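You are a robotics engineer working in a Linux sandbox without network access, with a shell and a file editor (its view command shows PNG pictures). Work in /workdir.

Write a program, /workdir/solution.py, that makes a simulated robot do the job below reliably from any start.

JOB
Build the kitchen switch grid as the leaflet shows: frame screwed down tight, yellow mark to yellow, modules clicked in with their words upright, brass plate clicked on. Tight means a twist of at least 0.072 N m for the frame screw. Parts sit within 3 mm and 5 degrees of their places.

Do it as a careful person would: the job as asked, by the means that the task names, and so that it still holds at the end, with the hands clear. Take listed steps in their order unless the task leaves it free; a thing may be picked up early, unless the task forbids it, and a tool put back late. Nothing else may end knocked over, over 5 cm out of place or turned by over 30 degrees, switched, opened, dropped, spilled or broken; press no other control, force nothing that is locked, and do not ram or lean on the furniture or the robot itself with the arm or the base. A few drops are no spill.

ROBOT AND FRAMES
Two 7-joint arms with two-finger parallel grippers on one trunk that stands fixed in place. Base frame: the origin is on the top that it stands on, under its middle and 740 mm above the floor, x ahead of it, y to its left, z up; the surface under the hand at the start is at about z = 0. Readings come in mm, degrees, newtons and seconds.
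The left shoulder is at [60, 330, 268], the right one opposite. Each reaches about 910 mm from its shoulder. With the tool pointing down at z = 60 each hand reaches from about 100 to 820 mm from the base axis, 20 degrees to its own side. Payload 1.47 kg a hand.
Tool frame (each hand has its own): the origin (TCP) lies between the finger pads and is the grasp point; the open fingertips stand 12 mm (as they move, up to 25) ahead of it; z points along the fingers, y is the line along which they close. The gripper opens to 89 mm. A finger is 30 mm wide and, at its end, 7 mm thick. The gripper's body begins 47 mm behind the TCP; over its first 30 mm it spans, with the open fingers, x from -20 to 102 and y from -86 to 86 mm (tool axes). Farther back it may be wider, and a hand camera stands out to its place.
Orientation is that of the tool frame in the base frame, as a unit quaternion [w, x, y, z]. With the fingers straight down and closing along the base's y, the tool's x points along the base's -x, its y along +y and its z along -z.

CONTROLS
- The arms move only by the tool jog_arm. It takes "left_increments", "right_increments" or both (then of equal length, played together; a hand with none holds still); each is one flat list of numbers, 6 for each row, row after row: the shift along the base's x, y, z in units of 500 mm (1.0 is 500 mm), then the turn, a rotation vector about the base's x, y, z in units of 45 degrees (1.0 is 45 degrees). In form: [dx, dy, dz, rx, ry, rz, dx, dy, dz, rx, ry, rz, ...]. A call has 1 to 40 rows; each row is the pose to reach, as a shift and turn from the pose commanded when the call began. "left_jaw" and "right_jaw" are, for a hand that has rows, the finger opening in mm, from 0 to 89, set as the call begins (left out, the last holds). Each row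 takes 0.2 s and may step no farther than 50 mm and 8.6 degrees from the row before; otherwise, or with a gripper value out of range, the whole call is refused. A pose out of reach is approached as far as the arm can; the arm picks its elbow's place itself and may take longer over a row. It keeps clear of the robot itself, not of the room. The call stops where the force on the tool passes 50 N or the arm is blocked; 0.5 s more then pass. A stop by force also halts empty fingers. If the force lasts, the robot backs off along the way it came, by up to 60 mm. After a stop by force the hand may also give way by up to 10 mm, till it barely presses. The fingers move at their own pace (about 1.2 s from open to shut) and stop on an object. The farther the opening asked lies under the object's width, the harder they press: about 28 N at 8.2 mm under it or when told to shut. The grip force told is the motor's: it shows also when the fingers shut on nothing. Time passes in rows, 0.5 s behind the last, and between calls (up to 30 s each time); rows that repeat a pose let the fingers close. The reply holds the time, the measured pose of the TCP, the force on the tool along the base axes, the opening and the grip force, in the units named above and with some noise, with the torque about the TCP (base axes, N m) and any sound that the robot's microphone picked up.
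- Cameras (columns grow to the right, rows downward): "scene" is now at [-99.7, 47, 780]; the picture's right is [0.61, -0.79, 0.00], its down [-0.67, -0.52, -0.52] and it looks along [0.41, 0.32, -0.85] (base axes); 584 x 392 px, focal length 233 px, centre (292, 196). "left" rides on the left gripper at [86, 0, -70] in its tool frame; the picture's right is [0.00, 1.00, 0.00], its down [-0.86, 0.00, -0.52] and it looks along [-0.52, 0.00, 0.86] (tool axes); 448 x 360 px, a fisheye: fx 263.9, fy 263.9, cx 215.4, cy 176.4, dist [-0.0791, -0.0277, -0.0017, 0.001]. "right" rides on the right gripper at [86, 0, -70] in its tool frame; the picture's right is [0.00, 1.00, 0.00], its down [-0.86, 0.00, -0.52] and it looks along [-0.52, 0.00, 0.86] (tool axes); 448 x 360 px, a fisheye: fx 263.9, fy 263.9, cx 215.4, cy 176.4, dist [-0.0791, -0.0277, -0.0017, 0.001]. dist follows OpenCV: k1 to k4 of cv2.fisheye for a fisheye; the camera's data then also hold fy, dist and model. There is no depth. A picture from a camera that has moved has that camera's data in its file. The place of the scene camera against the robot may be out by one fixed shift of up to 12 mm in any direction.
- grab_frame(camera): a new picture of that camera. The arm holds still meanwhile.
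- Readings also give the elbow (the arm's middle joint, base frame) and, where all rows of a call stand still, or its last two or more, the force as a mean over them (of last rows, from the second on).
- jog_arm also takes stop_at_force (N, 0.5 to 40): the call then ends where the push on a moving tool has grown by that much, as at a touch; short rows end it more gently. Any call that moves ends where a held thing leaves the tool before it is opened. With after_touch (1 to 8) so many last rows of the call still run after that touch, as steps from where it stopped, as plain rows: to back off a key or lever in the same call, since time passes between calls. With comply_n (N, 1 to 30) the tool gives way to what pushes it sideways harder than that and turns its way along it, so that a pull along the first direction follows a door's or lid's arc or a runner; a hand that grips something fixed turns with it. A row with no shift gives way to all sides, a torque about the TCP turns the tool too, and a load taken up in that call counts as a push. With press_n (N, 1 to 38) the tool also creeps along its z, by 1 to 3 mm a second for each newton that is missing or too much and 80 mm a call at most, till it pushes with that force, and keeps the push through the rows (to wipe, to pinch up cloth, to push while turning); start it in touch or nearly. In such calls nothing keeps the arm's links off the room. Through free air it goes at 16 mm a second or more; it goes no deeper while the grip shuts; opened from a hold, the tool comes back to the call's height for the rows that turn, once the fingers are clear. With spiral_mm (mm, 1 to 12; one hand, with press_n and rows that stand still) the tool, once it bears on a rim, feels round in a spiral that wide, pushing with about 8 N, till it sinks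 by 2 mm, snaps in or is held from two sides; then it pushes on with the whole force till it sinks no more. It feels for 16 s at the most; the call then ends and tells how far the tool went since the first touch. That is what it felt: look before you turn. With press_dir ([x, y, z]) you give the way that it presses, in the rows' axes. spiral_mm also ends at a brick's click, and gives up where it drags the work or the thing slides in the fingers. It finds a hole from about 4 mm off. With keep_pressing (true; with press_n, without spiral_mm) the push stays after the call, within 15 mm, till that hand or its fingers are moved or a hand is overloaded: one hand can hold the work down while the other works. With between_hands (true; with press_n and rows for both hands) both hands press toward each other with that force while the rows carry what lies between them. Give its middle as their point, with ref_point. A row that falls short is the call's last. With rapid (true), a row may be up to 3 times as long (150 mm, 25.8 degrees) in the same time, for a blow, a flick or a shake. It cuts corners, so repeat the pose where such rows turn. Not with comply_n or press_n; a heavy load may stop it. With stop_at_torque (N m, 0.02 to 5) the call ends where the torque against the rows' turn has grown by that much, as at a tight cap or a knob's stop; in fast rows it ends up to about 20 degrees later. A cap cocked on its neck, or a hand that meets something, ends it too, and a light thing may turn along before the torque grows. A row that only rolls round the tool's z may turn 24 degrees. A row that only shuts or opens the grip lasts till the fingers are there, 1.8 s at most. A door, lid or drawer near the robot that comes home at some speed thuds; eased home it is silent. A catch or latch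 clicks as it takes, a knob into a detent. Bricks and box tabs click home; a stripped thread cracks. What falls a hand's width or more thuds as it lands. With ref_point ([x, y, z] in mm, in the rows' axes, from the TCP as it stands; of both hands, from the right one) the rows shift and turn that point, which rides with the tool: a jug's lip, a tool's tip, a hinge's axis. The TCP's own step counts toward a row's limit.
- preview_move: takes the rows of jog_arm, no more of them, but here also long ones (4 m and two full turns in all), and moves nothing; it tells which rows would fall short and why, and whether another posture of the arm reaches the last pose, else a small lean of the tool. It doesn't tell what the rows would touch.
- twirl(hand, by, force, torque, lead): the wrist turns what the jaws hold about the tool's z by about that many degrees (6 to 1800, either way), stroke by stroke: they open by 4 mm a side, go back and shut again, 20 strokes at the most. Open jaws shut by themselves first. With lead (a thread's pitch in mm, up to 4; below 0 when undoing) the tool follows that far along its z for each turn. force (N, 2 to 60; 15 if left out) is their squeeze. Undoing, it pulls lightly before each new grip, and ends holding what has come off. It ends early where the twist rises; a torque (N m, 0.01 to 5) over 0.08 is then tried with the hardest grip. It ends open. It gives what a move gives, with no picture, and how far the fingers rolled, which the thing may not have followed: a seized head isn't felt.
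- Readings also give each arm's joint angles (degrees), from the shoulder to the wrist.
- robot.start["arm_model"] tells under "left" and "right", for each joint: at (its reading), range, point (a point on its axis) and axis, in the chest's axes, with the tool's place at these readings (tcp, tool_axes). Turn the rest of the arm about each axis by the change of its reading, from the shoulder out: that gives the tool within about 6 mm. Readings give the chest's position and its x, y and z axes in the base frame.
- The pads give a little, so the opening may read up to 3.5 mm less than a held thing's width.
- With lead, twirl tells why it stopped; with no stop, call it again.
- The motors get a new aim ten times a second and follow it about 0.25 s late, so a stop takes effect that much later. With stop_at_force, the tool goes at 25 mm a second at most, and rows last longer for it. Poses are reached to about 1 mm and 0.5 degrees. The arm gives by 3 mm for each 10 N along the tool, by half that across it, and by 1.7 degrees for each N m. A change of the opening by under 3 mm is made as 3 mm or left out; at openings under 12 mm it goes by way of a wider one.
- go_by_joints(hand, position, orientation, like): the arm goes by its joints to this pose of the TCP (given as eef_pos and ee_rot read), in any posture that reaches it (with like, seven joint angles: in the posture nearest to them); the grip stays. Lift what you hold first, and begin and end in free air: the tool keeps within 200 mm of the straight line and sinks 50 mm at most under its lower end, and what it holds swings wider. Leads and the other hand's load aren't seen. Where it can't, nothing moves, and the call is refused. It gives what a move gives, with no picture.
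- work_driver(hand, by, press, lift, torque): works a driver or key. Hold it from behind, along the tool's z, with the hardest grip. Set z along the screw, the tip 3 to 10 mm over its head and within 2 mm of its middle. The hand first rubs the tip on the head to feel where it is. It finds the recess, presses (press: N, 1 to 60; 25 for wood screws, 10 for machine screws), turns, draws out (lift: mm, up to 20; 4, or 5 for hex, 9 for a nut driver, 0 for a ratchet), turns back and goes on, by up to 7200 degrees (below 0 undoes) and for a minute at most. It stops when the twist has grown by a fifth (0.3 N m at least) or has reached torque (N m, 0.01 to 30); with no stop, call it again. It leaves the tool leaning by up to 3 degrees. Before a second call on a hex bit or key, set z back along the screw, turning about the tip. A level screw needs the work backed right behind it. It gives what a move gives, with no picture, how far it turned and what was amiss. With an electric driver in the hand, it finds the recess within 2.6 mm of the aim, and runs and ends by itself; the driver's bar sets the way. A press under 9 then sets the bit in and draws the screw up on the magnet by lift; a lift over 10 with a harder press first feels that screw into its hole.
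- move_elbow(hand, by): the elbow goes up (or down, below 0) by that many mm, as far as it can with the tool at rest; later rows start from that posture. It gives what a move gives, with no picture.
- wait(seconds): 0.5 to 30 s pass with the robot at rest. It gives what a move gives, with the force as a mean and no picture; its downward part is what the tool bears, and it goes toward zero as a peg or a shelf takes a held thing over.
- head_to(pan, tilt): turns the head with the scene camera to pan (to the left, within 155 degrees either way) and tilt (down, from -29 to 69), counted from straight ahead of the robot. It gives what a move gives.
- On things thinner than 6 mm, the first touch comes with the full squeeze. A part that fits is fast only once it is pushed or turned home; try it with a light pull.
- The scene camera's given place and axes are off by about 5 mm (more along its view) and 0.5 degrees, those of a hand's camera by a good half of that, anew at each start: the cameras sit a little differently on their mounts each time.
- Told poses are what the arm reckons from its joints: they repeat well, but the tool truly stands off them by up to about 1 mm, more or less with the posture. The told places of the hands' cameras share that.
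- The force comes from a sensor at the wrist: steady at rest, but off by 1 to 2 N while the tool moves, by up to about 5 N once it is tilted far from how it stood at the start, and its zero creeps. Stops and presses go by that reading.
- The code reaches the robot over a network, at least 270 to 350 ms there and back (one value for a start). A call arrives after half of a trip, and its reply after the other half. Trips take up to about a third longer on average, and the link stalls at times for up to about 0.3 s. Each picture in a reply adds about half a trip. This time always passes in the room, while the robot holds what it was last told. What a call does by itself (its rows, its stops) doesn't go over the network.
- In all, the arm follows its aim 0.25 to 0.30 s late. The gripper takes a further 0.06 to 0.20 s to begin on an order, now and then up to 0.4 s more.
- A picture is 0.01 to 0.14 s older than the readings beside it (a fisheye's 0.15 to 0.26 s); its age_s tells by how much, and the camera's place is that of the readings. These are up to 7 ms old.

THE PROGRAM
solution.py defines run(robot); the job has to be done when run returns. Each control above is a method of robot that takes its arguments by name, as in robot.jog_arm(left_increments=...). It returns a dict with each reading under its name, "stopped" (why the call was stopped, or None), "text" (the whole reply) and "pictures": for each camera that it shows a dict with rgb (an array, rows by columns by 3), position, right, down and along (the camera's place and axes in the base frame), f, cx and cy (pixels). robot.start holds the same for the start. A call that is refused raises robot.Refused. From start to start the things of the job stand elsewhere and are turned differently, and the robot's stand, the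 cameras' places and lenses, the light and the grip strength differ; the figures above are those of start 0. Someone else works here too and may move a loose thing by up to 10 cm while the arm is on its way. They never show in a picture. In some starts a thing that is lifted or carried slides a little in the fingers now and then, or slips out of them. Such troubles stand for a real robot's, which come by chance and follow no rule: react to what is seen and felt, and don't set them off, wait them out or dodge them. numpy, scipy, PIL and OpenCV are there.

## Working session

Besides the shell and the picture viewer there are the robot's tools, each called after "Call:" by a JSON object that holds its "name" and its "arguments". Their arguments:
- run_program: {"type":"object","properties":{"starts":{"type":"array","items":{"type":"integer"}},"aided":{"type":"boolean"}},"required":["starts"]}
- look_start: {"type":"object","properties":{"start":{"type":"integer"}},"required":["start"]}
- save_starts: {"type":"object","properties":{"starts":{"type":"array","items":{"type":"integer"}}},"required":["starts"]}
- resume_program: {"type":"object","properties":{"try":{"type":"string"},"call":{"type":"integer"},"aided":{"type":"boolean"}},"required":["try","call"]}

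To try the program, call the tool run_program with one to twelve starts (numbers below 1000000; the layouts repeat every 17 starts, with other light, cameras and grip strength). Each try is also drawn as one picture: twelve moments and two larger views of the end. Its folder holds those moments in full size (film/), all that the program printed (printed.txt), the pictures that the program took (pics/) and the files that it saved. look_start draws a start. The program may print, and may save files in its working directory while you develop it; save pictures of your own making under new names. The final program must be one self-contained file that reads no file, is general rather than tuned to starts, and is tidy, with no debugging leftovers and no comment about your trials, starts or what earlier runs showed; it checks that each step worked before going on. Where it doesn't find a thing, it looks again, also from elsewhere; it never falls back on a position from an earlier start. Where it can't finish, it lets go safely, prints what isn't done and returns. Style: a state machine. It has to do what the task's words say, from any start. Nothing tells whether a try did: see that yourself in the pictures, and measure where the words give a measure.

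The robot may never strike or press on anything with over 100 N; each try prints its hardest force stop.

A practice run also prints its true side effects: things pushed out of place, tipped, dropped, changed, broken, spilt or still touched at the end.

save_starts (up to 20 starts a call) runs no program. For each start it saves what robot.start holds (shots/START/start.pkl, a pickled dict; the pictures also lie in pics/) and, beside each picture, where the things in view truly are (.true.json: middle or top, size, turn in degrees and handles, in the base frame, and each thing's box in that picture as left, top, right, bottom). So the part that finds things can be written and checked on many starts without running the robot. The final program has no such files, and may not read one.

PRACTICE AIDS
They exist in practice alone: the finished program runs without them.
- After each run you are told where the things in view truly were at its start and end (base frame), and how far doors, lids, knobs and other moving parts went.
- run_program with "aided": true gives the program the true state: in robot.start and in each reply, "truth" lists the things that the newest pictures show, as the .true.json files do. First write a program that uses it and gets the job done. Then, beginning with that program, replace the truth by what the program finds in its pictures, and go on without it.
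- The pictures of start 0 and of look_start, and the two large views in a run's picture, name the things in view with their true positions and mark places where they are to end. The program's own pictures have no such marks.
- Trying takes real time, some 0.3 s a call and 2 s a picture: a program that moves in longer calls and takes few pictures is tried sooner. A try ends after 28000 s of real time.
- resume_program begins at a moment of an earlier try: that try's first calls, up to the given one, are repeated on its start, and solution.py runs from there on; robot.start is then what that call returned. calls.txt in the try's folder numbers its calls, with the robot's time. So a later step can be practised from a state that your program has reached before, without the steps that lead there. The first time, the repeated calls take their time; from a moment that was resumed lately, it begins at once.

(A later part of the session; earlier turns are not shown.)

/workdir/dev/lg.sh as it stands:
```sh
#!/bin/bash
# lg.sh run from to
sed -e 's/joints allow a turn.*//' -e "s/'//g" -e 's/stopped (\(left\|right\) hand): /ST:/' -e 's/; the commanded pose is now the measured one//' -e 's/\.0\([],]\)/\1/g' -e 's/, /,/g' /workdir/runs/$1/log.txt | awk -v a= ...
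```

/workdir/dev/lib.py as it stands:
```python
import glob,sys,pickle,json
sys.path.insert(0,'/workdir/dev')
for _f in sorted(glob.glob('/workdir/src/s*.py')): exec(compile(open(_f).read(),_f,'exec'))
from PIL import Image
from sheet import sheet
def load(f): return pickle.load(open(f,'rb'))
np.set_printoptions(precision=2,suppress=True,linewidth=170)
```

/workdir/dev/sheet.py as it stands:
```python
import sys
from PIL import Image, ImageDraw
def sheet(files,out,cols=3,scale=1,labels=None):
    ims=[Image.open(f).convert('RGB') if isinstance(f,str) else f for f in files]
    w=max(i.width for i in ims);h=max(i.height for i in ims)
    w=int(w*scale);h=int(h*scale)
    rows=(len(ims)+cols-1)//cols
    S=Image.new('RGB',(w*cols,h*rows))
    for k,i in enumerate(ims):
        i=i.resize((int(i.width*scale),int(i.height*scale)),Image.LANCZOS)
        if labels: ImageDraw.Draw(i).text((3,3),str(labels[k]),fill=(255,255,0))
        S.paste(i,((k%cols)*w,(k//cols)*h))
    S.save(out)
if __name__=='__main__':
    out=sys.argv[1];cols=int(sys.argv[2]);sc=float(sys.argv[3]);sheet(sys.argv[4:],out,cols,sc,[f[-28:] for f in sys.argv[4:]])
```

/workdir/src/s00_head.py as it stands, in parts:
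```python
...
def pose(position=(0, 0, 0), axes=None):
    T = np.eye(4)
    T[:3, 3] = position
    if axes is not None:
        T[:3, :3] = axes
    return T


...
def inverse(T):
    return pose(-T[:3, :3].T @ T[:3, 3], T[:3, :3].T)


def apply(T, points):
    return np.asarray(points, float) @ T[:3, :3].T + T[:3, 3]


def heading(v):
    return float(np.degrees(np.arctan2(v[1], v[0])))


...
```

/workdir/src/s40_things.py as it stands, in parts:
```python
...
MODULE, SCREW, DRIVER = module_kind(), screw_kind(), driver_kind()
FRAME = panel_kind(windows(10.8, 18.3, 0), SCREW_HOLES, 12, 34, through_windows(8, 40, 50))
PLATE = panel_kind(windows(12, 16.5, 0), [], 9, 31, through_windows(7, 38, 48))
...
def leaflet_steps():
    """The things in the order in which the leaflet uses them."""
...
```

View /workdir/dev/a.png

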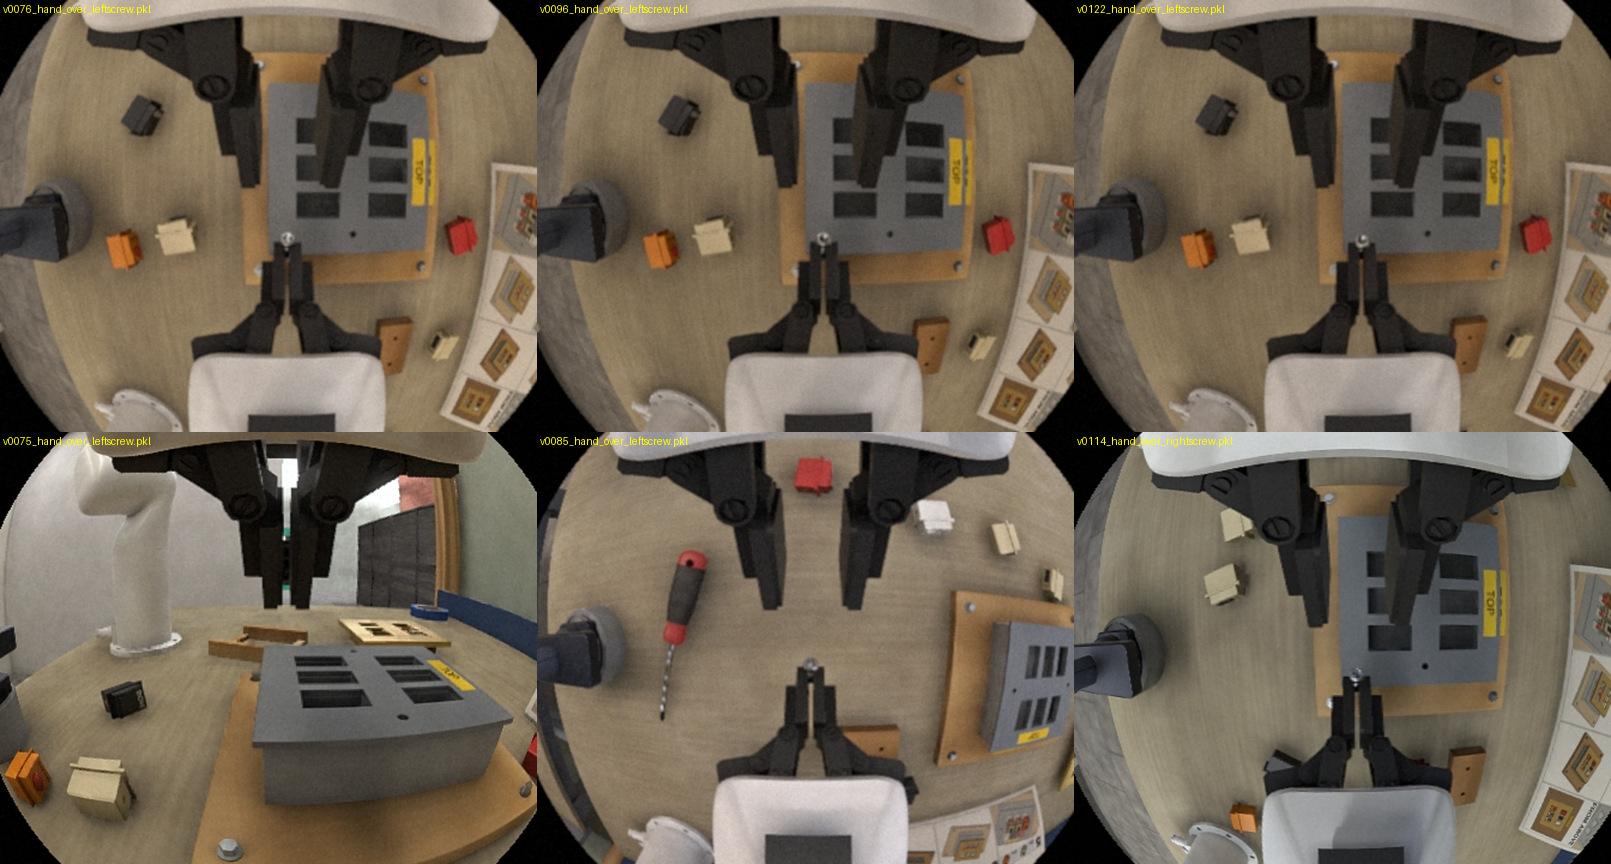

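```bash
cd /workdir/dev; cat > h1.py <<'E'
from lib import *
TN={'left screw':'frame screw','right screw':'frame screw','screwdriver':'screwdriver','oven switch':'oven','hob switch':'hob','fridge switch':'fridge','neon':'neon','middle fuse':'fuse m','right fuse':'fuse m','frame':'grid frame','brass plate':'brass'}
MID={SCREW:-8,DRIVER:102,MODULE:-3.5,FRAME:-6,PLATE:-4.5}
def toolof(read,h):
    w,x,y,z=read[h+'_ee_rot'];return pose(read[h+'_eef_pos'],Rotation.from_quat([x,y,z,w]).as_matrix())
if __name__=='__main__':
  for run in sys.argv[1:]:
    print('##',run)
    for f in sorted(glob.glob(f'/workdir/runs/{run}/v*.pkl')):
        if 'hand_over' not in f and '_fit' not in f: continue
        d=load(f);st=d['state'];t=leaflet_steps()[st['cur']];e=st['things'][st['cur']]
        if not e['hand'] or d['cam']==e['hand']: continue
        tool=toolof(d['read'],e['hand']);N=tool@inverse(e['grip']['tool']);p=apply(N,(0,0,MID[t.kind]))
        c=[q for q in d['truth'] if TN[t.name] in q['name']]
        if not c: print(f[-32:],'no truth');continue
        q=min(c,key=lambda q:np.linalg.norm(q['centre']-p))
        print(f.split('/')[-1][:-4].ljust(32),e['hand'][0],e['grip']['use'],'true-nominal in tool',tool[:3,:3].T@(q['centre']-p),'tilt',q['tilt'],round(np.degrees(np.arccos(min(1,N[2,2])))),'yaw',q['yaw'],round(heading(N[:3,0])),'w',d['read'][e['hand']+'_grip_width'])
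E
python3 h1.py 027_start1 027_start2 027_start5 027_start8 027_start13
```

```text
## 027_start1
v0061_fit_frame                  r fit true-nominal in tool [0.1  0.46 0.65] tilt 0 0 yaw -90.0 -90 w 40.0
v0081_hand_over_leftscrew        l pass true-nominal in tool [-1.32  1.02  1.2 ] tilt 41 41 yaw 112.0 -90 w 4.0
v0094_fit_leftscrew              r fit true-nominal in tool [ 0.18 -0.74 -0.45] tilt 0 0 yaw 77.0 -120 w 8.8
v0114_hand_over_rightscrew       r pass true-nominal in tool [-0.71 -0.47  1.  ] tilt 41 42 yaw -113.0 90 w 4.0
v0143_hand_over_rightscrew       l pass true-nominal in tool [ 0.56 -1.2   0.84] tilt 41 41 yaw 67.0 -90 w 4.0
v0156_fit_rightscrew             r fit true-nominal in tool [ 1.41 -0.36 -1.05] tilt 0 0 yaw -137.0 60 w 8.8
v0176_hand_over_screwdriver      r pass true-nominal in tool [ 3.13 -0.28 -5.51] tilt 36 50 yaw -90.0 90 w 32.4
v0187_fit_screwdriver            l fit true-nominal in tool [ 4.67 -0.45  4.9 ] tilt 85 0 yaw -25.0 150 w 33.6
v0196_fit_screwdriver            l fit true-nominal in tool [ 1.11 -1.4   4.78] tilt 90 1 yaw 66.0 150 w 33.1
v0201_fit_screwdriver            l fit true-nominal in tool [ 0.37 -0.61  5.34] tilt 87 2 yaw -19.0 150 w 33.1
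v0211_fit_screwdriver            l fit true-nominal in tool [ 0.44 -0.86  4.56] tilt 87 2 yaw -35.0 150 w 33.1
v0222_fit_screwdriver            l fit true-nominal in tool [-1.86 -1.02  5.08] tilt 89 2 yaw -17.0 150 w 32.9
v0232_fit_screwdriver            l fit true-nominal in tool [-1.48  0.17  4.59] tilt 89 2 yaw -39.0 150 w 32.9
v0242_fit_screwdriver            l fit true-nominal in tool [-2.3  -0.77  4.82] tilt 88 4 yaw -32.0 150 w 32.9
v0252_hand_over_screwdriver      l fit true-nominal in tool [-6.04 -1.8   4.88] tilt 43 53 yaw -88.0 90 w 32.4
v0274_hand_over_ovenswitch       r pass true-nominal in tool [-1.53 -0.16  0.75] tilt 41 42 yaw -90.0 -90 w 36.0
v0286_fit_ovenswitch             l fit true-nominal in tool [-0.61  0.4   0.54] tilt 2 0 yaw -90.0 -90 w 31.9
v0306_hand_over_hobswitch        l pass true-nominal in tool [-1.5   0.67  0.63] tilt 41 42 yaw 90.0 90 w 36.0
v0320_fit_hobswitch              r fit true-nominal in tool [ 2.8   0.28 -1.46] tilt 1 0 yaw -90.0 -90 w 31.9
v0343_hand_over_fridgeswitch     r pass true-nominal in tool [-1.49  0.15  0.81] tilt 41 42 yaw -90.0 -90 w 36.0
v0355_fit_fridgeswitch           l fit true-nominal in tool [ 1.84 -0.63 -0.86] tilt 0 0 yaw 90.0 90 w 31.9
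## 027_start2
v0058_fit_frame                  r fit true-nominal in tool [0.57 0.47 0.17] tilt 0 0 yaw -90.0 -90 w 40.0
v0079_hand_over_leftscrew        r pass true-nominal in tool [0.48 0.13 0.67] tilt 40 41 yaw -111.0 90 w 4.1
v0091_fit_leftscrew              l fit true-nominal in tool [0.59 0.61 1.15] tilt 1 0 yaw -79.0 119 w 8.7
v0112_hand_over_rightscrew       l pass true-nominal in tool [-1.2  -0.11  0.46] tilt 41 42 yaw 67.0 -90 w 4.1
## 027_start5
v0057_fit_frame                  l fit true-nominal in tool [ 0.43  0.16 -0.23] tilt 0 0 yaw -90.0 -90 w 40.0
v0076_hand_over_leftscrew        r pass true-nominal in tool [-0.79 -1.38  1.21] tilt 41 42 yaw -68.0 90 w 4.1
v0096_hand_over_leftscrew        r pass true-nominal in tool [ 0.7  -1.5   0.85] tilt 42 42 yaw -68.0 90 w 4.1
v0122_hand_over_leftscrew        r pass true-nominal in tool [ 0.43 -1.47  0.2 ] tilt 41 42 yaw -67.0 90 w 4.1
v0133_hand_over_leftscrew        r pass true-nominal in tool [ 0.45 -0.8   1.27] tilt 41 42 yaw -67.0 90 w 4.1
v0145_fit_leftscrew              l fit true-nominal in tool [-1.46 -0.19  0.35] tilt 1 0 yaw -44.0 120 w 8.8
v0167_hand_over_rightscrew       r pass true-nominal in tool [ 1.03 -1.22  0.79] tilt 41 41 yaw -114.0 90 w 4.1
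v0179_fit_rightscrew             l fit true-nominal in tool [ 0.62 -0.32  1.65] tilt 1 0 yaw -78.0 120 w 8.8
v0200_hand_over_screwdriver      r pass true-nominal in tool [ 4.86 -1.91 -4.03] tilt 44 43 yaw -89.0 90 w 32.8
v0213_fit_screwdriver            l fit true-nominal in tool [ 4.81 -0.91  4.01] tilt 85 0 yaw -57.0 120 w 33.7
v0226_fit_screwdriver            l fit true-nominal in tool [ 4.22 -0.08  4.61] tilt 87 1 yaw -54.0 120 w 33.7
v0235_fit_screwdriver            l fit true-nominal in tool [2.78 0.09 4.96] tilt 88 1 yaw -37.0 120 w 33.7
v0246_fit_screwdriver            l fit true-nominal in tool [2.06 0.05 4.41] tilt 87 1 yaw -52.0 120 w 33.2
v0257_fit_screwdriver            l fit true-nominal in tool [ 0.47 -0.11  3.93] tilt 88 1 yaw -36.0 120 w 33.2
v0267_hand_over_screwdriver      l fit true-nominal in tool [-1.63 -1.32  4.84] tilt 47 44 yaw -89.0 90 w 33.2
v0322_hand_over_ovenswitch       l pass true-nominal in tool [0.23 0.03 0.48] tilt 41 42 yaw 90.0 90 w 36.0
v0336_fit_ovenswitch             r fit true-nominal in tool [-0.6   0.11  1.04] tilt 2 0 yaw -90.0 -90 w 32.0
v0359_hand_over_hobswitch        r pass true-nominal in tool [ 0.42 -0.43 -0.36] tilt 41 42 yaw -90.0 -90 w 36.0
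v0371_fit_hobswitch              l fit true-nominal in tool [0.2  0.   0.64] tilt 2 0 yaw -90.0 -90 w 32.0
v0396_hand_over_fridgeswitch     l pass true-nominal in tool [-0.16 -0.07  0.64] tilt 41 42 yaw 91.0 90 w 36.0
v0408_fit_fridgeswitch           r fit true-nominal in tool [-0.58  0.82  1.35] tilt 4 0 yaw -90.0 -90 w 32.5
v0447_hand_over_neon             r pass true-nominal in tool [ 0.71 -1.1   0.25] tilt 41 42 yaw -90.0 -90 w 36.0
v0459_fit_neon                   l fit true-nominal in tool [0.26 0.55 2.25] tilt 3 0 yaw 90.0 90 w 32.0
v0464_fit_neon                   l fit true-nominal in tool [ 0.28 -0.01  1.87] tilt 0 3 yaw 90.0 90 w 32.0
v0486_hand_over_middlefuse       l pass true-nominal in tool [-0.67 -0.08 -0.4 ] tilt 41 42 yaw 90.0 90 w 36.0
v0498_fit_middlefuse             r fit true-nominal in tool [-2.35 -0.34  2.25] tilt 0 0 yaw 90.0 90 w 32.0
v0503_fit_middlefuse             r fit true-nominal in tool [-2.49 -0.41  2.55] tilt 4 4 yaw 90.0 90 w 32.0
v0526_hand_over_rightfuse        r pass true-nominal in tool [-0.55  1.04  0.24] tilt 41 42 yaw -91.0 -90 w 36.0
v0538_fit_rightfuse              l fit true-nominal in tool [1.71 0.49 1.05] tilt 0 0 yaw 90.0 90 w 32.0
v0563_fit_brassplate             l fit true-nominal in tool [ 0.22  0.38 -0.79] tilt 0 0 yaw -90.0 90 w 38.1
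## 027_start8
v0056_fit_frame                  l fit true-nominal in tool [-1.1   0.18  0.56] tilt 0 0 yaw -180.0 -180 w 41.2
v0085_hand_over_leftscrew        r pass true-nominal in tool [-0.03  0.65  2.63] tilt 41 41 yaw -28.0 90 w 4.0
v0095_hand_over_leftscrew        r pass true-nominal in tool [0.32 1.   2.34] tilt 53 54 yaw -24.0 90 w 4.0
v0107_hand_over_leftscrew        r pass true-nominal in tool [-0.06  1.07  1.76] tilt 53 54 yaw -26.0 90 w 4.0
## 027_start13
v0060_fit_frame                  l fit true-nominal in tool [ 1.26 -0.    0.9 ] tilt 0 0 yaw -90.0 -90 w 40.0
v0078_hand_over_leftscrew        l pass true-nominal in tool [ 0.16 -0.13  1.84] tilt 41 42 yaw 113.0 -90 w 4.1
```

```bash
cd /workdir/runs; for s in 1 2 4 5 8 13; do ls -l --time-style=full-iso 027_start$s/s0000* 027_start$s/log.txt 027_start$s/film.png | awk '{print $7,$9}' | tr '\n' ' '; echo; done; ls -l --time-style=full-iso ../solution.py; head -5 027_start5/calls.txt | cut -c1-200; tail -2 027_start5/calls.txt | cut -c1-200
```

```text
00:00:00.000000000 027_start1/film.png 15:42:15.495727912 027_start1/log.txt 15:16:35.295874686 027_start1/s0000_find_box.st 
00:00:00.000000000 027_start2/film.png 15:25:05.011750533 027_start2/log.txt 15:16:35.258626249 027_start2/s0000_find_box.st 
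00:00:00.000000000 027_start4/film.png 15:20:02.492820775 027_start4/log.txt 15:16:46.228417816 027_start4/s0000_find_box.st 
00:00:00.000000000 027_start5/film.png 15:48:22.968232239 027_start5/log.txt 15:16:45.535712335 027_start5/s0000_find_box.st 
00:00:00.000000000 027_start8/film.png 15:21:15.647008849 027_start8/log.txt 15:16:33.521016017 027_start8/s0000_find_box.st 
00:00:00.000000000 027_start13/film.png 15:20:59.575723050 027_start13/log.txt 15:16:35.284129398 027_start13/s0000_find_box.st 
-rw-r--r-- 1 agent agent 90903 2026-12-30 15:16:00.332565168 +0000 ../solution.py
1 0.2 s grab_frame
2 3.6 s jog_arm
3 8.6 s go_by_joints
4 8.9 s grab_frame
5 11.8 s go_by_joints
577 1532.4 s jog_arm
578 1535.5 s go_by_joints
```

```bash
cd /workdir; dev/lg.sh 027_start5 260 420 210
```

```text
  260 t860 jog_a l {d: [0,0,30,0,0,0]} [340,-8.9,275.4] F [-0.4,-0.2,-0.7] Tz 0.01 w 33.2  left 
== hand_over_screwdriver call 260 cpu 33
  261 t863 jog_a r {right_jaw: 55,d: [0,0,0,0,0,0]} [253.8,-56.7,193.1] F [-0.2,-0.1,1] Tz 0.01 w 54.7  right 
  266 snap left
  267 snap right
   held vs nominal [1.5,0.1,0.8,0.7,-6.2,0.1] change [9.4,-1.5,0.8,-0.6,-3.1,-0] offs [[0,-0,-0,-0],[-0.7,-0.1,-0,0.14]] like [0.49,0.46]
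  268 t877 jog_a r {d: [-0.3,5.7,-10.7,3.4,-0.5,0.7]} [279.6,-67.6,230.6] F [0.4,2.8,0.3] Tz 0.04 w 54.7  right 
  269 t881 jog_a r {stop_at_force: 4,d: [-0.2,48.2,-43.8,-0,0,0]} [279.5,-19.9,186.2] F [0.4,2.5,0.3] Tz 0.05 w 54.7  right 
  270 t883 jog_a r {right_jaw: 0,d: [0,0,0,-0,0,0]} [279.3,-19.9,186.1] F [-0.5,2.3,0.5] Tz 0.06 w 32.0  right 
  271 t885 jog_a l {left_jaw: 55,d: [0,0,0,0,0,0]} [279.8,21.3,213] F [-0.3,0,0.2] Tz 0.02 w 54.7  left 
  272 t887 jog_a l {d: [-0.1,52,53.8,0.1,-0.1,-0.1]} [280,73.8,266.6] F [-0.6,0,-0.1] Tz 0.05 w 54.7  left 
== put_back_screwdriver call 272 cpu 34
  274 t891 jog_a r {d: [0.5,0.1,-54.9,0.1,-0,0]} [336.1,-338,42] F [0.3,-0.7,0.2] Tz 0.0 w 32.0  right 
  275 t894 jog_a r {stop_at_force: 2.5,d: [0,0,-21,0,0,0]} [336.9,-337.9,28] F [-0.5,-0.4,0.6] Tz -0.01 w 32.0 stopped in row 12 (right hand): the force on the tool changed by as much as was asked; the commande
  276 t896 jog_a r {right_jaw: 55,d: [0,0,0,0,0,0]} [336.9,-337.9,28] F [-0.3,-0.3,0.3] Tz -0.01 w 54.4  right 
  277 t898 jog_a r {d: [0,0,75,0,0,0]} [336,-337.9,103.1] F [0.1,0,0.2] Tz 0.0 w 54.4  right 
== pick_ovenswitch call 277 cpu 34
  279 t903 jog_a l {left_jaw: 56,d: [0,0,0,0,0,0]} [497.5,-17.6,104.4] F [-0.4,-0.4,0.2] Tz 0.01 w 54.7  left 
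   grip left shift 42 56 lean 0 [490.6,-20.3,12.6]
  280 snap left
   settle 0.49 rest 0 [1.5,-0.4,-0] 22
  281 t905 jog_a l {d: [1.1,-0.2,-50.4,0.1,-0.3,-0.7]} [498.8,-17.7,53.7] F [-0.5,-0.2,0.2] Tz 0.01 w 54.7  left 
  282 t908 jog_a l {stop_at_force: 3,d: [0,0,-25,0,0,0]} [498.6,-17.5,28.6] F [-0.4,-0.3,0.2] Tz 0.01 w 54.7  left 
  283 t910 jog_a l {left_jaw: 0,d: [0,0,0,0,0,0]} [498.8,-17.6,29] F [-0.6,-0.3,0.3] Tz 0.01 w 42.0  left 
  284 t913 jog_a l {d: [-0,-0,70,0,0,0]} [498.3,-17.8,99.2] F [-0.5,-0.3,-0.1] Tz 0.0 w 42.0  left 
== shift_ovenswitch call 284 cpu 35
  286 t916 jog_a l {d: [0.2,-0.4,-55,-0.1,-0,-0.1]} [323.6,-150.2,43.7] F [-0.4,-0.3,-0.1] Tz 0.01 w 42.0  left 
  287 t919 jog_a l {stop_at_force: 2.5,d: [0,0,-21,0,0,0]} [323.7,-150.9,29] F [-0.4,-0.4,0.5] Tz 0.0 w 42.0 stopped in row 13 (left hand): the force on the tool changed by as much as was asked; the commanded p
  288 t921 jog_a l {left_jaw: 56,d: [0,0,0,0,0,0]} [323.6,-150.9,28.9] F [-0.4,-0.4,0.2] Tz 0.01 w 55.9  left 
  289 t922 jog_a l {d: [-0.1,-0.1,74.9,0,0,0]} [323.7,-150.5,104] F [-0.4,-0.3,0.2] Tz 0.0 w 55.9  left 
== pick_ovenswitch call 289 cpu 36
  293 t933 jog_a r {right_jaw: 52,d: [0,0,0,0,0,0]} [301.4,-150.8,100.8] F [0.2,-0.6,0.3] Tz -0.01 w 51.7  right 
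   grip right pass 36 52 lean 0 [316.5,-150.4,12.5]
  294 snap right
   settle 0.58 rest 0 [-0.7,-1.2,-0.1] 0
  295 t936 jog_a r {d: [-0.6,-1,-50.2,-0.1,-0,0.2]} [300.5,-151.5,50.6] F [0.3,-0.8,0.2] Tz 0.0 w 51.7  right 
  296 t939 jog_a r {stop_at_force: 3,d: [0,0,-25,0,0,0]} [301.2,-151.1,26] F [0.2,-0.4,0.2] Tz 0.0 w 51.7  right 
  297 t941 jog_a r {right_jaw: 0,d: [0,0,0,0,0,0]} [301,-151.5,25.8] F [0,-0.4,0.6] Tz 0.0 w 0.0  right 
  298 t943 jog_a r {right_jaw: 52,d: [0,0,0,0,0,0]} [301,-151.5,25.7] F [0.1,-0.3,0.6] Tz 0.0 w 51.7  right 
  299 t945 jog_a r {d: [0.1,0.4,75,-0.2,-0.1,-0.3]} [301,-151.1,100.7] F [0,-0.7,0.4] Tz 0.0 w 51.7  right 
!! TROUBLE Trouble the fingers close to 0.0 mm on the oven switch
== recover_ovenswitch call 299 cpu 37
  300 t946 wait r {seconds: 0.5} [300.9,-151.1,100.4] F [0,-0.7,0.4] Tz 0.0 w 51.7  
== pick_ovenswitch call 300 cpu 37
  302 t950 jog_a r {right_jaw: 52,d: [0,0,0,0,0,0]} [301,-151.1,100.4] F [-0.1,-0.6,0.3] Tz 0.0 w 51.7  right 
   grip right pass 36 52 lean 0 [315.8,-151.6,12.5]
  303 snap right
   settle 0.03 rest 0 [8.5,2.4,0] 0
!! TROUBLE Trouble the oven switch is not where it was
== recover_ovenswitch call 303 cpu 39
  304 t952 wait r {seconds: 0.5} [301,-151.1,100.4] F [-0.1,-0.8,0.3] Tz 0.0 w 51.7  
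== find_ovenswitch call 304 cpu 39
  306 snap right
   settle 0.46 rest 0 [0.8,-0.4,-9.5] 20
  308 snap right
   settle 0.49 rest 0 [-0.4,1.2,0] 21
== pick_ovenswitch call 308 cpu 39
  312 t967 jog_a l {left_jaw: 52,d: [0,0,0,0,0,0]} [204.6,-131.1,100.6] F [-0.5,-0.3,0.3] Tz 0.01 w 52.0  left 
   grip left pass 36 52 lean 0 [218.1,-125.8,12.6]
  313 snap left
   settle 0.53 rest 0 [0.9,0.8,-0] 21
  314 t969 jog_a l {d: [0.5,1.1,-49.7,0,-0.1,0.3]} [204.6,-129.5,50.6] F [-0.6,-0.3,0.4] Tz 0.01 w 52.0  left 
  315 t972 jog_a l {stop_at_force: 3,d: [0,0,-25,0,0,0]} [205.3,-129.7,25.6] F [-0.6,-0.4,0.3] Tz 0.01 w 52.0  left 
  316 t974 jog_a l {left_jaw: 0,d: [0,0,0,0,0,0]} [205.3,-129.8,25.9] F [-0.4,-0.2,0.6] Tz 0.01 w 36.0  left 
  317 t976 jog_a l {d: [-0,-0,70,0,0,0]} [204.3,-129.6,96.1] F [-0.6,-0.5,0.2] Tz 0.0 w 36.0  left 
== hand_over_ovenswitch call 317 cpu 40
  318 t979 jog_a r {right_jaw: 46,d: [0,0,0,0,0,0]} [364,-505.7,295.1] F [-0.4,-0.7,0.2] Tz 0.0 w 45.6  right 
  321 snap left
  322 snap right
   held vs nominal [-1.8,-0.1,0.8,0.1,1.2,0.1] change [-1.3,0.2,1.4,-0.1,-1.2,-0.1] offs [[-0,-0,0,0],[-2,0.2,-0.3,-0.01]] like [0.49,0.47]
  323 t991 jog_a r {d: [-2.1,3.9,-8.9,1.1,0.1,-0.4]} [277.8,-66.5,208.7] F [0.4,2.4,0] Tz 0.05 w 45.6  right 
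  324 t996 jog_a r {stop_at_force: 4,d: [0.2,44.3,-47.6,0,-0,-0]} [278.1,-22.2,161.2] F [0.7,2.7,0.4] Tz 0.07 w 45.6  right 
  325 t998 jog_a r {right_jaw: 0,d: [0,0,0,0,-0,-0]} [278.4,-22.3,161.2] F [2.1,2.9,0.4] Tz -0.17 w 32.0  right 
  326 t999 jog_a l {left_jaw: 52,d: [0,0,0,0,0,0]} [280.6,20.7,138] F [-0.6,-0.1,0.1] Tz 0.06 w 52.0  left 
   word 0.14
  327 t1001 jog_a l {d: [0.4,50.2,56.5,0.1,0,-0.1]} [280.9,71.4,194.9] F [-0.6,-0.1,0.1] Tz 0.06 w 52.0  left 
== fit_ovenswitch call 327 cpu 41
  330 t1009 jog_a r {d: [-0.6,0,-29.1,0.1,-0.1,-0]} [370.9,80.9,123.2] F [0.5,-0.1,0] Tz 0.0 w 32.0  right 
  331 snap right
  332 t1013 jog_a l {left_jaw: 89,d: [0,0,0,0,0,0]} [364.5,505,295.5] F [-0.4,-0.3,0.3] Tz 0.01 w 88.7  left 
  336 snap left
   held vs nominal [-0.2,0.1,0.1,-0.1,-1.3,0] change [0.9,0.1,-0.1,0.1,-1.3,-0] offs [[-0.5,-1.2,1.1,0.07],[0.4,-0.6,0.6,0.1]] like [0.37,0.27]
  337 t1023 jog_a r {d: [-0.6,-0.9,-4.8,1.3,0.1,0.1]} [369.5,79.4,118.6] F [0.2,-0.4,0.5] Tz 0.01 w 32.0  right 
  338 t1026 jog_a r {stop_at_force: 3,d: [0,0,-32,0,0,-0]} [370.3,79.5,106] F [1.3,0.5,-0.1] Tz 0.08 w 32.0 stopped in row 11 (right hand): the force on the tool changed by as much as was asked; the commanded p
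  339 t1027 jog_a r {press_n: 5,comply_n: 2,d: [0,0,0,0,0,0]} [370.4,79.3,105.6] F [1.1,-1,3.8] Tz 0.11 w 32.0  right 
  340 t1030 jog_a r {press_n: 38,comply_n: 3,d: [0,0,0,0,0,0]} [370.5,81,89.9] F [-1.6,-3.5,36] Tz 0.01 w 32.0  right 
  341 t1032 jog_a r {press_n: 1,comply_n: 1,d: [0,0,0,0,0,0]} [370.5,81,89.9] F [1.2,1.6,6.6] Tz 0.0 w 32.0  right 
  342 t1033 jog_a r {press_n: 1,comply_n: 1,d: [0,0,0,0,0,0]} [370.5,81,89.9] F [1.7,1.5,0.7] Tz 0.01 w 32.0  right 
  343 t1035 jog_a r {right_jaw: 42,d: [0,0,0,0,0,0]} [370.1,80.1,88.6] F [0.2,-0.8,0.4] Tz 0.01 w 42.0  right 
  344 t1037 jog_a r {d: [0,-1.7,75,0,0,0]} [370.3,78.4,164.3] F [0.3,-0.1,0.5] Tz 0.01 w 42.0  right 
== pick_hobswitch call 344 cpu 42
  349 t1054 jog_a r {right_jaw: 52,d: [0,0,0,0,0,0]} [119.4,118.6,100.8] F [0.1,-0.2,0.3] Tz 0.01 w 52.0  right 
   grip right pass 36 52 lean 0 [131.3,109.6,12.6]
  350 snap right
   settle 0.54 rest 0 [0.3,-1.1,-0] -34
  351 t1057 jog_a r {d: [-0.3,-1.8,-50.2,0.1,0.2,1.8]} [118.8,116.1,50.6] F [0.2,-0.4,0.4] Tz 0.01 w 52.0  right 
  352 t1060 jog_a r {stop_at_force: 3,d: [0,-0,-25,0,0,0]} [118.8,116.8,25.4] F [0,-0.6,0.4] Tz 0.0 w 52.0  right 
  353 t1062 jog_a r {right_jaw: 0,d: [0,0,0,0,0,0]} [118.8,116.9,25.7] F [0,-0.4,0.7] Tz 0.0 w 36.0  right 
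  354 t1064 jog_a r {d: [-0,0,70,0,0,0]} [118.7,116,95.5] F [0.2,-0.5,0.2] Tz 0.0 w 36.0  right 
== hand_over_hobswitch call 354 cpu 47
  355 t1066 jog_a l {left_jaw: 46,d: [0,0,0,0,0,0]} [397.9,668.3,281.9] F [-0.6,-0.5,0.3] Tz 0.01 w 45.6  left 
  358 snap right
  359 snap left
   held vs nominal [-0.7,-0.1,-0.2,-0.1,0.6,0] change [-0,0.1,0.6,-0.1,-0.6,0.1] offs [[-0,0,0,-0],[0.7,-0.8,0.4,0.01]] like [0.48,0.34]
  360 t1078 jog_a l {d: [0.9,-6.3,-7,-0.9,0.3,-0]} [281,64.4,210.6] F [-0.6,-0.2,0.5] Tz 0.06 w 45.6  left 
  361 t1082 jog_a l {stop_at_force: 4,d: [0,-43.8,-48.1,-0,-0,0]} [280.8,20.6,162.4] F [-0.4,-0.1,0.2] Tz 0.04 w 45.6  left 
  362 t1084 jog_a l {left_jaw: 0,d: [0,0,0,-0,-0,0]} [281,20.7,162.4] F [0.3,0.7,0.2] Tz -0.17 w 32.0  left 
  363 t1086 jog_a r {right_jaw: 52,d: [0,0,0,0,0,0]} [280.2,-20.8,138.3] F [0.6,2.2,0.6] Tz 0.06 w 52.0  right 
   word 0.17
  364 t1088 jog_a r {d: [-0.1,-49.7,55.9,0.1,-0,0.3]} [280,-70,194.5] F [0.3,2.4,0.5] Tz 0.03 w 52.0  right 
== fit_hobswitch call 364 cpu 47
  366 t1091 jog_a l {d: [0.1,0,-28.8,-0,-0,-0.2]} [370.8,49.7,123.8] F [-0.4,-0.3,0.1] Tz 0.01 w 32.0  left 
  367 snap left
  368 t1094 jog_a r {right_jaw: 89,d: [0,0,0,0,0,0]} [280,-70.1,194.5] F [0.4,2.2,0.5] Tz 0.04 w 88.7  right 
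  371 snap right
   held vs nominal [-0,-0.1,-0.5,-0,0.9,0.1] change [-0.4,-0,0.5,0,0.9,-0.1] offs [[0.8,0,0.8,0.1],[0,0.3,1.5,0.18]] like [0.41,0.26]
  372 t1102 jog_a l {d: [0.8,0.1,-5.6,-0.9,0,0.2]} [372.4,49.9,117.4] F [-0.5,-0.3,0.2] Tz 0.01 w 32.0  left 
  373 t1105 jog_a l {stop_at_force: 3,d: [0,0,-32,-0,0,0]} [371.8,49.4,105.9] F [-0.3,-0.5,0.7] Tz 0.02 w 32.0 stopped in row 10 (left hand): the force on the tool changed by as much as was asked; the commanded
  374 t1107 jog_a l {press_n: 5,comply_n: 2,d: [0,0,0,0,0,0]} [372,49.2,105.3] F [-1.7,0.7,4.1] Tz 0.03 w 32.0  left 
  375 t1109 jog_a l {press_n: 38,comply_n: 3,d: [0,0,0,0,0,0]} [371.5,49.4,91.4] F [-4.8,4.8,15.7] Tz 0.03 w 32.0  left hand out of reach,approached as far as the arm can: row 4 (row 4: the arm would meet the r
  376 t1110 jog_a l {press_n: 1,comply_n: 1,d: [0,0,0,0,0,0]} [371.1,49.8,91.5] F [-0.8,-0.9,4.3] Tz 0.05 w 32.0  left 
  377 t1112 jog_a l {left_jaw: 42,d: [0,0,0,0,0,0]} [371.1,49.8,91.5] F [-0.5,-0.1,0.3] Tz 0.01 w 42.0  left 
  378 t1114 jog_a l {d: [-0.7,1.8,75,0,0,0]} [370.9,52.5,164.9] F [-0.5,-0.3,0.3] Tz 0.02 w 42.0  left 
  379 t1116 jog_a l {d: [-0.5,-0.9,1.6,0,0,0]} [370.5,51.3,166.1] F [-0.3,-0.3,0.2] Tz 0.01 w 42.0  left 
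== pick_fridgeswitch call 379 cpu 48
  382 t1122 jog_a r {right_jaw: 52,d: [0,0,0,0,0,0]} [263.9,-246.2,100.9] F [0.2,-0.7,0.2] Tz 0.01 w 52.0  right 
   grip right pass 36 52 lean 0 [278.6,-247.3,12.6]
  383 snap right
   settle 0.49 rest 0 [-0.6,0.9,-0] -4
  386 t1135 jog_a l {left_jaw: 52,d: [0,0,0,0,0,0]} [262.8,-245.6,100.3] F [-0.4,-0.3,0.2] Tz 0.0 w 52.0  left 
   grip left pass 36 52 lean 0 [278,-246.4,12.6]
  387 snap left
   settle 0.46 rest 0 [0.7,0.2,0] -5
  388 t1137 jog_a l {d: [1.4,0.5,-49.1,-0.3,0.1,-1]} [263.9,-244.8,51.8] F [-0.4,-0.2,0.2] Tz 0.01 w 52.0  left 
  389 t1141 jog_a l {stop_at_force: 3,d: [0,-0,-25,0,0,0]} [264.1,-244.7,26.3] F [-0.5,-0.4,0.2] Tz 0.01 w 52.0  left 
  390 t1143 jog_a l {left_jaw: 0,d: [0,0,0,0,0,0]} [264.1,-244.7,26.6] F [-0.6,-0.3,0.7] Tz 0.01 w 36.0  left 
  391 t1145 jog_a l {d: [-0,0,70,0,0,0]} [264.2,-244.6,96.4] F [-0.5,-0.4,0.1] Tz 0.01 w 36.0  left 
== hand_over_fridgeswitch call 391 cpu 51
  392 t1147 jog_a r {right_jaw: 46,d: [0,0,0,0,0,0]} [493.1,-531.8,282.3] F [0.3,-0.6,0.3] Tz 0.01 w 46.1  right 
  395 snap left
  396 snap right
   held vs nominal [-1.5,-0.2,0.9,-0,2,0.1] change [-1.7,0.2,0.8,-0.1,-2,0] offs [[0,-0,0,-0],[-1.7,0.1,-0.5,0.01]] like [0.49,0.5]
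  397 t1159 jog_a r {d: [-1.3,2.3,-10.6,2.3,0.1,0.2]} [279,-68,207.2] F [0.6,2.3,0.2] Tz 0.08 w 46.1  right 
  398 t1164 jog_a r {stop_at_force: 4,d: [-0.1,45,-46.9,-0,-0,0]} [278.4,-22.8,160] F [0.4,2.7,0.6] Tz 0.05 w 46.1  right 
  399 t1166 jog_a r {right_jaw: 0,d: [0,0,0,-0,-0,0]} [278.8,-23.2,160] F [2.2,2.6,0.6] Tz 0.03 w 32.5  right 
  400 t1168 jog_a l {left_jaw: 52,d: [0,0,0,0,0,0]} [280.1,20.9,138.1] F [-0.3,-0.1,0.1] Tz 0.03 w 52.0  left 
   word 0.17
  401 t1169 jog_a l {d: [0.4,49.6,56.3,-0,0.1,0.2]} [280.2,69.9,194.2] F [-0.4,0,0.3] Tz 0.04 w 52.0  left 
== fit_fridgeswitch call 401 cpu 51
  404 t1178 jog_a r {d: [-0.4,-0.1,-29,0.3,-0.2,0.1]} [370.9,18.3,123.2] F [0.4,-0.5,0.1] Tz 0.01 w 32.5  right 
  405 snap right
  406 t1181 jog_a l {left_jaw: 89,d: [0,0,0,0,0,0]} [363.8,505.3,295.1] F [-0.4,-0.4,0.4] Tz 0.01 w 88.7  left 
  408 snap left
   held vs nominal [-0.4,0.2,0,-0.1,-1,-0] change [0.9,0.2,-0,0.1,-1,0] offs [[-0.3,-1.2,0.4,0.11],[0.3,0.3,-0.3,-0.03]] like [0.32,0.18]
  409 t1187 jog_a r {d: [-0.5,-0.8,-5.6,1,0.1,0.1]} [370.6,17.4,117.9] F [0.1,-0.1,0.6] Tz 0.0 w 32.5  right 
  410 t1189 jog_a r {stop_at_force: 3,d: [0,0,-32,-0,-0,-0]} [370.2,17.1,107.2] F [0.1,0.2,1] Tz -0.08 w 32.0 stopped in row 9 (right hand): the force on the tool changed by as much as was asked; the commanded 
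  411 t1191 jog_a r {press_n: 5,comply_n: 2,d: [0,0,0,0,0,0]} [370.4,17.2,106.9] F [-1.2,-1.7,4.8] Tz -0.04 w 32.0  right 
  412 t1194 jog_a r {press_n: 38,comply_n: 3,d: [0,0,0,0,0,0]} [370.8,19.3,90] F [-1.9,-3.2,36.4] Tz 0.03 w 32.0  right 
  413 t1196 jog_a r {press_n: 1,comply_n: 1,d: [0,0,0,0,0,0]} [370.7,19.2,90] F [0.7,-1.1,8.2] Tz 0.01 w 32.0  right 
  414 t1197 jog_a r {press_n: 1,comply_n: 1,d: [0,0,0,0,0,0]} [370.8,19.3,90] F [1.9,1.6,0.9] Tz 0.0 w 32.0  right 
  415 t1199 jog_a r {right_jaw: 42,d: [0,0,0,0,0,0]} [370.4,18.8,88.5] F [0.5,-0.6,0.5] Tz 0.02 w 42.0  right 
  416 t1201 jog_a r {d: [-0.5,-2,75,0,0,0]} [369.3,16.6,164.2] F [0.3,-0.2,0.1] Tz 0.01 w 42.0  right 
== pick_neon call 416 cpu 53
  420 t1213 jog_a l {left_jaw: 44,d: [0,0,0,0,0,0]} [124,-32.9,93.9] F [-0.7,-0.6,0.2] Tz -0.02 w 43.5  left 
   grip left pass 36 44 lean 30 [103,-36.7,12.7]
```

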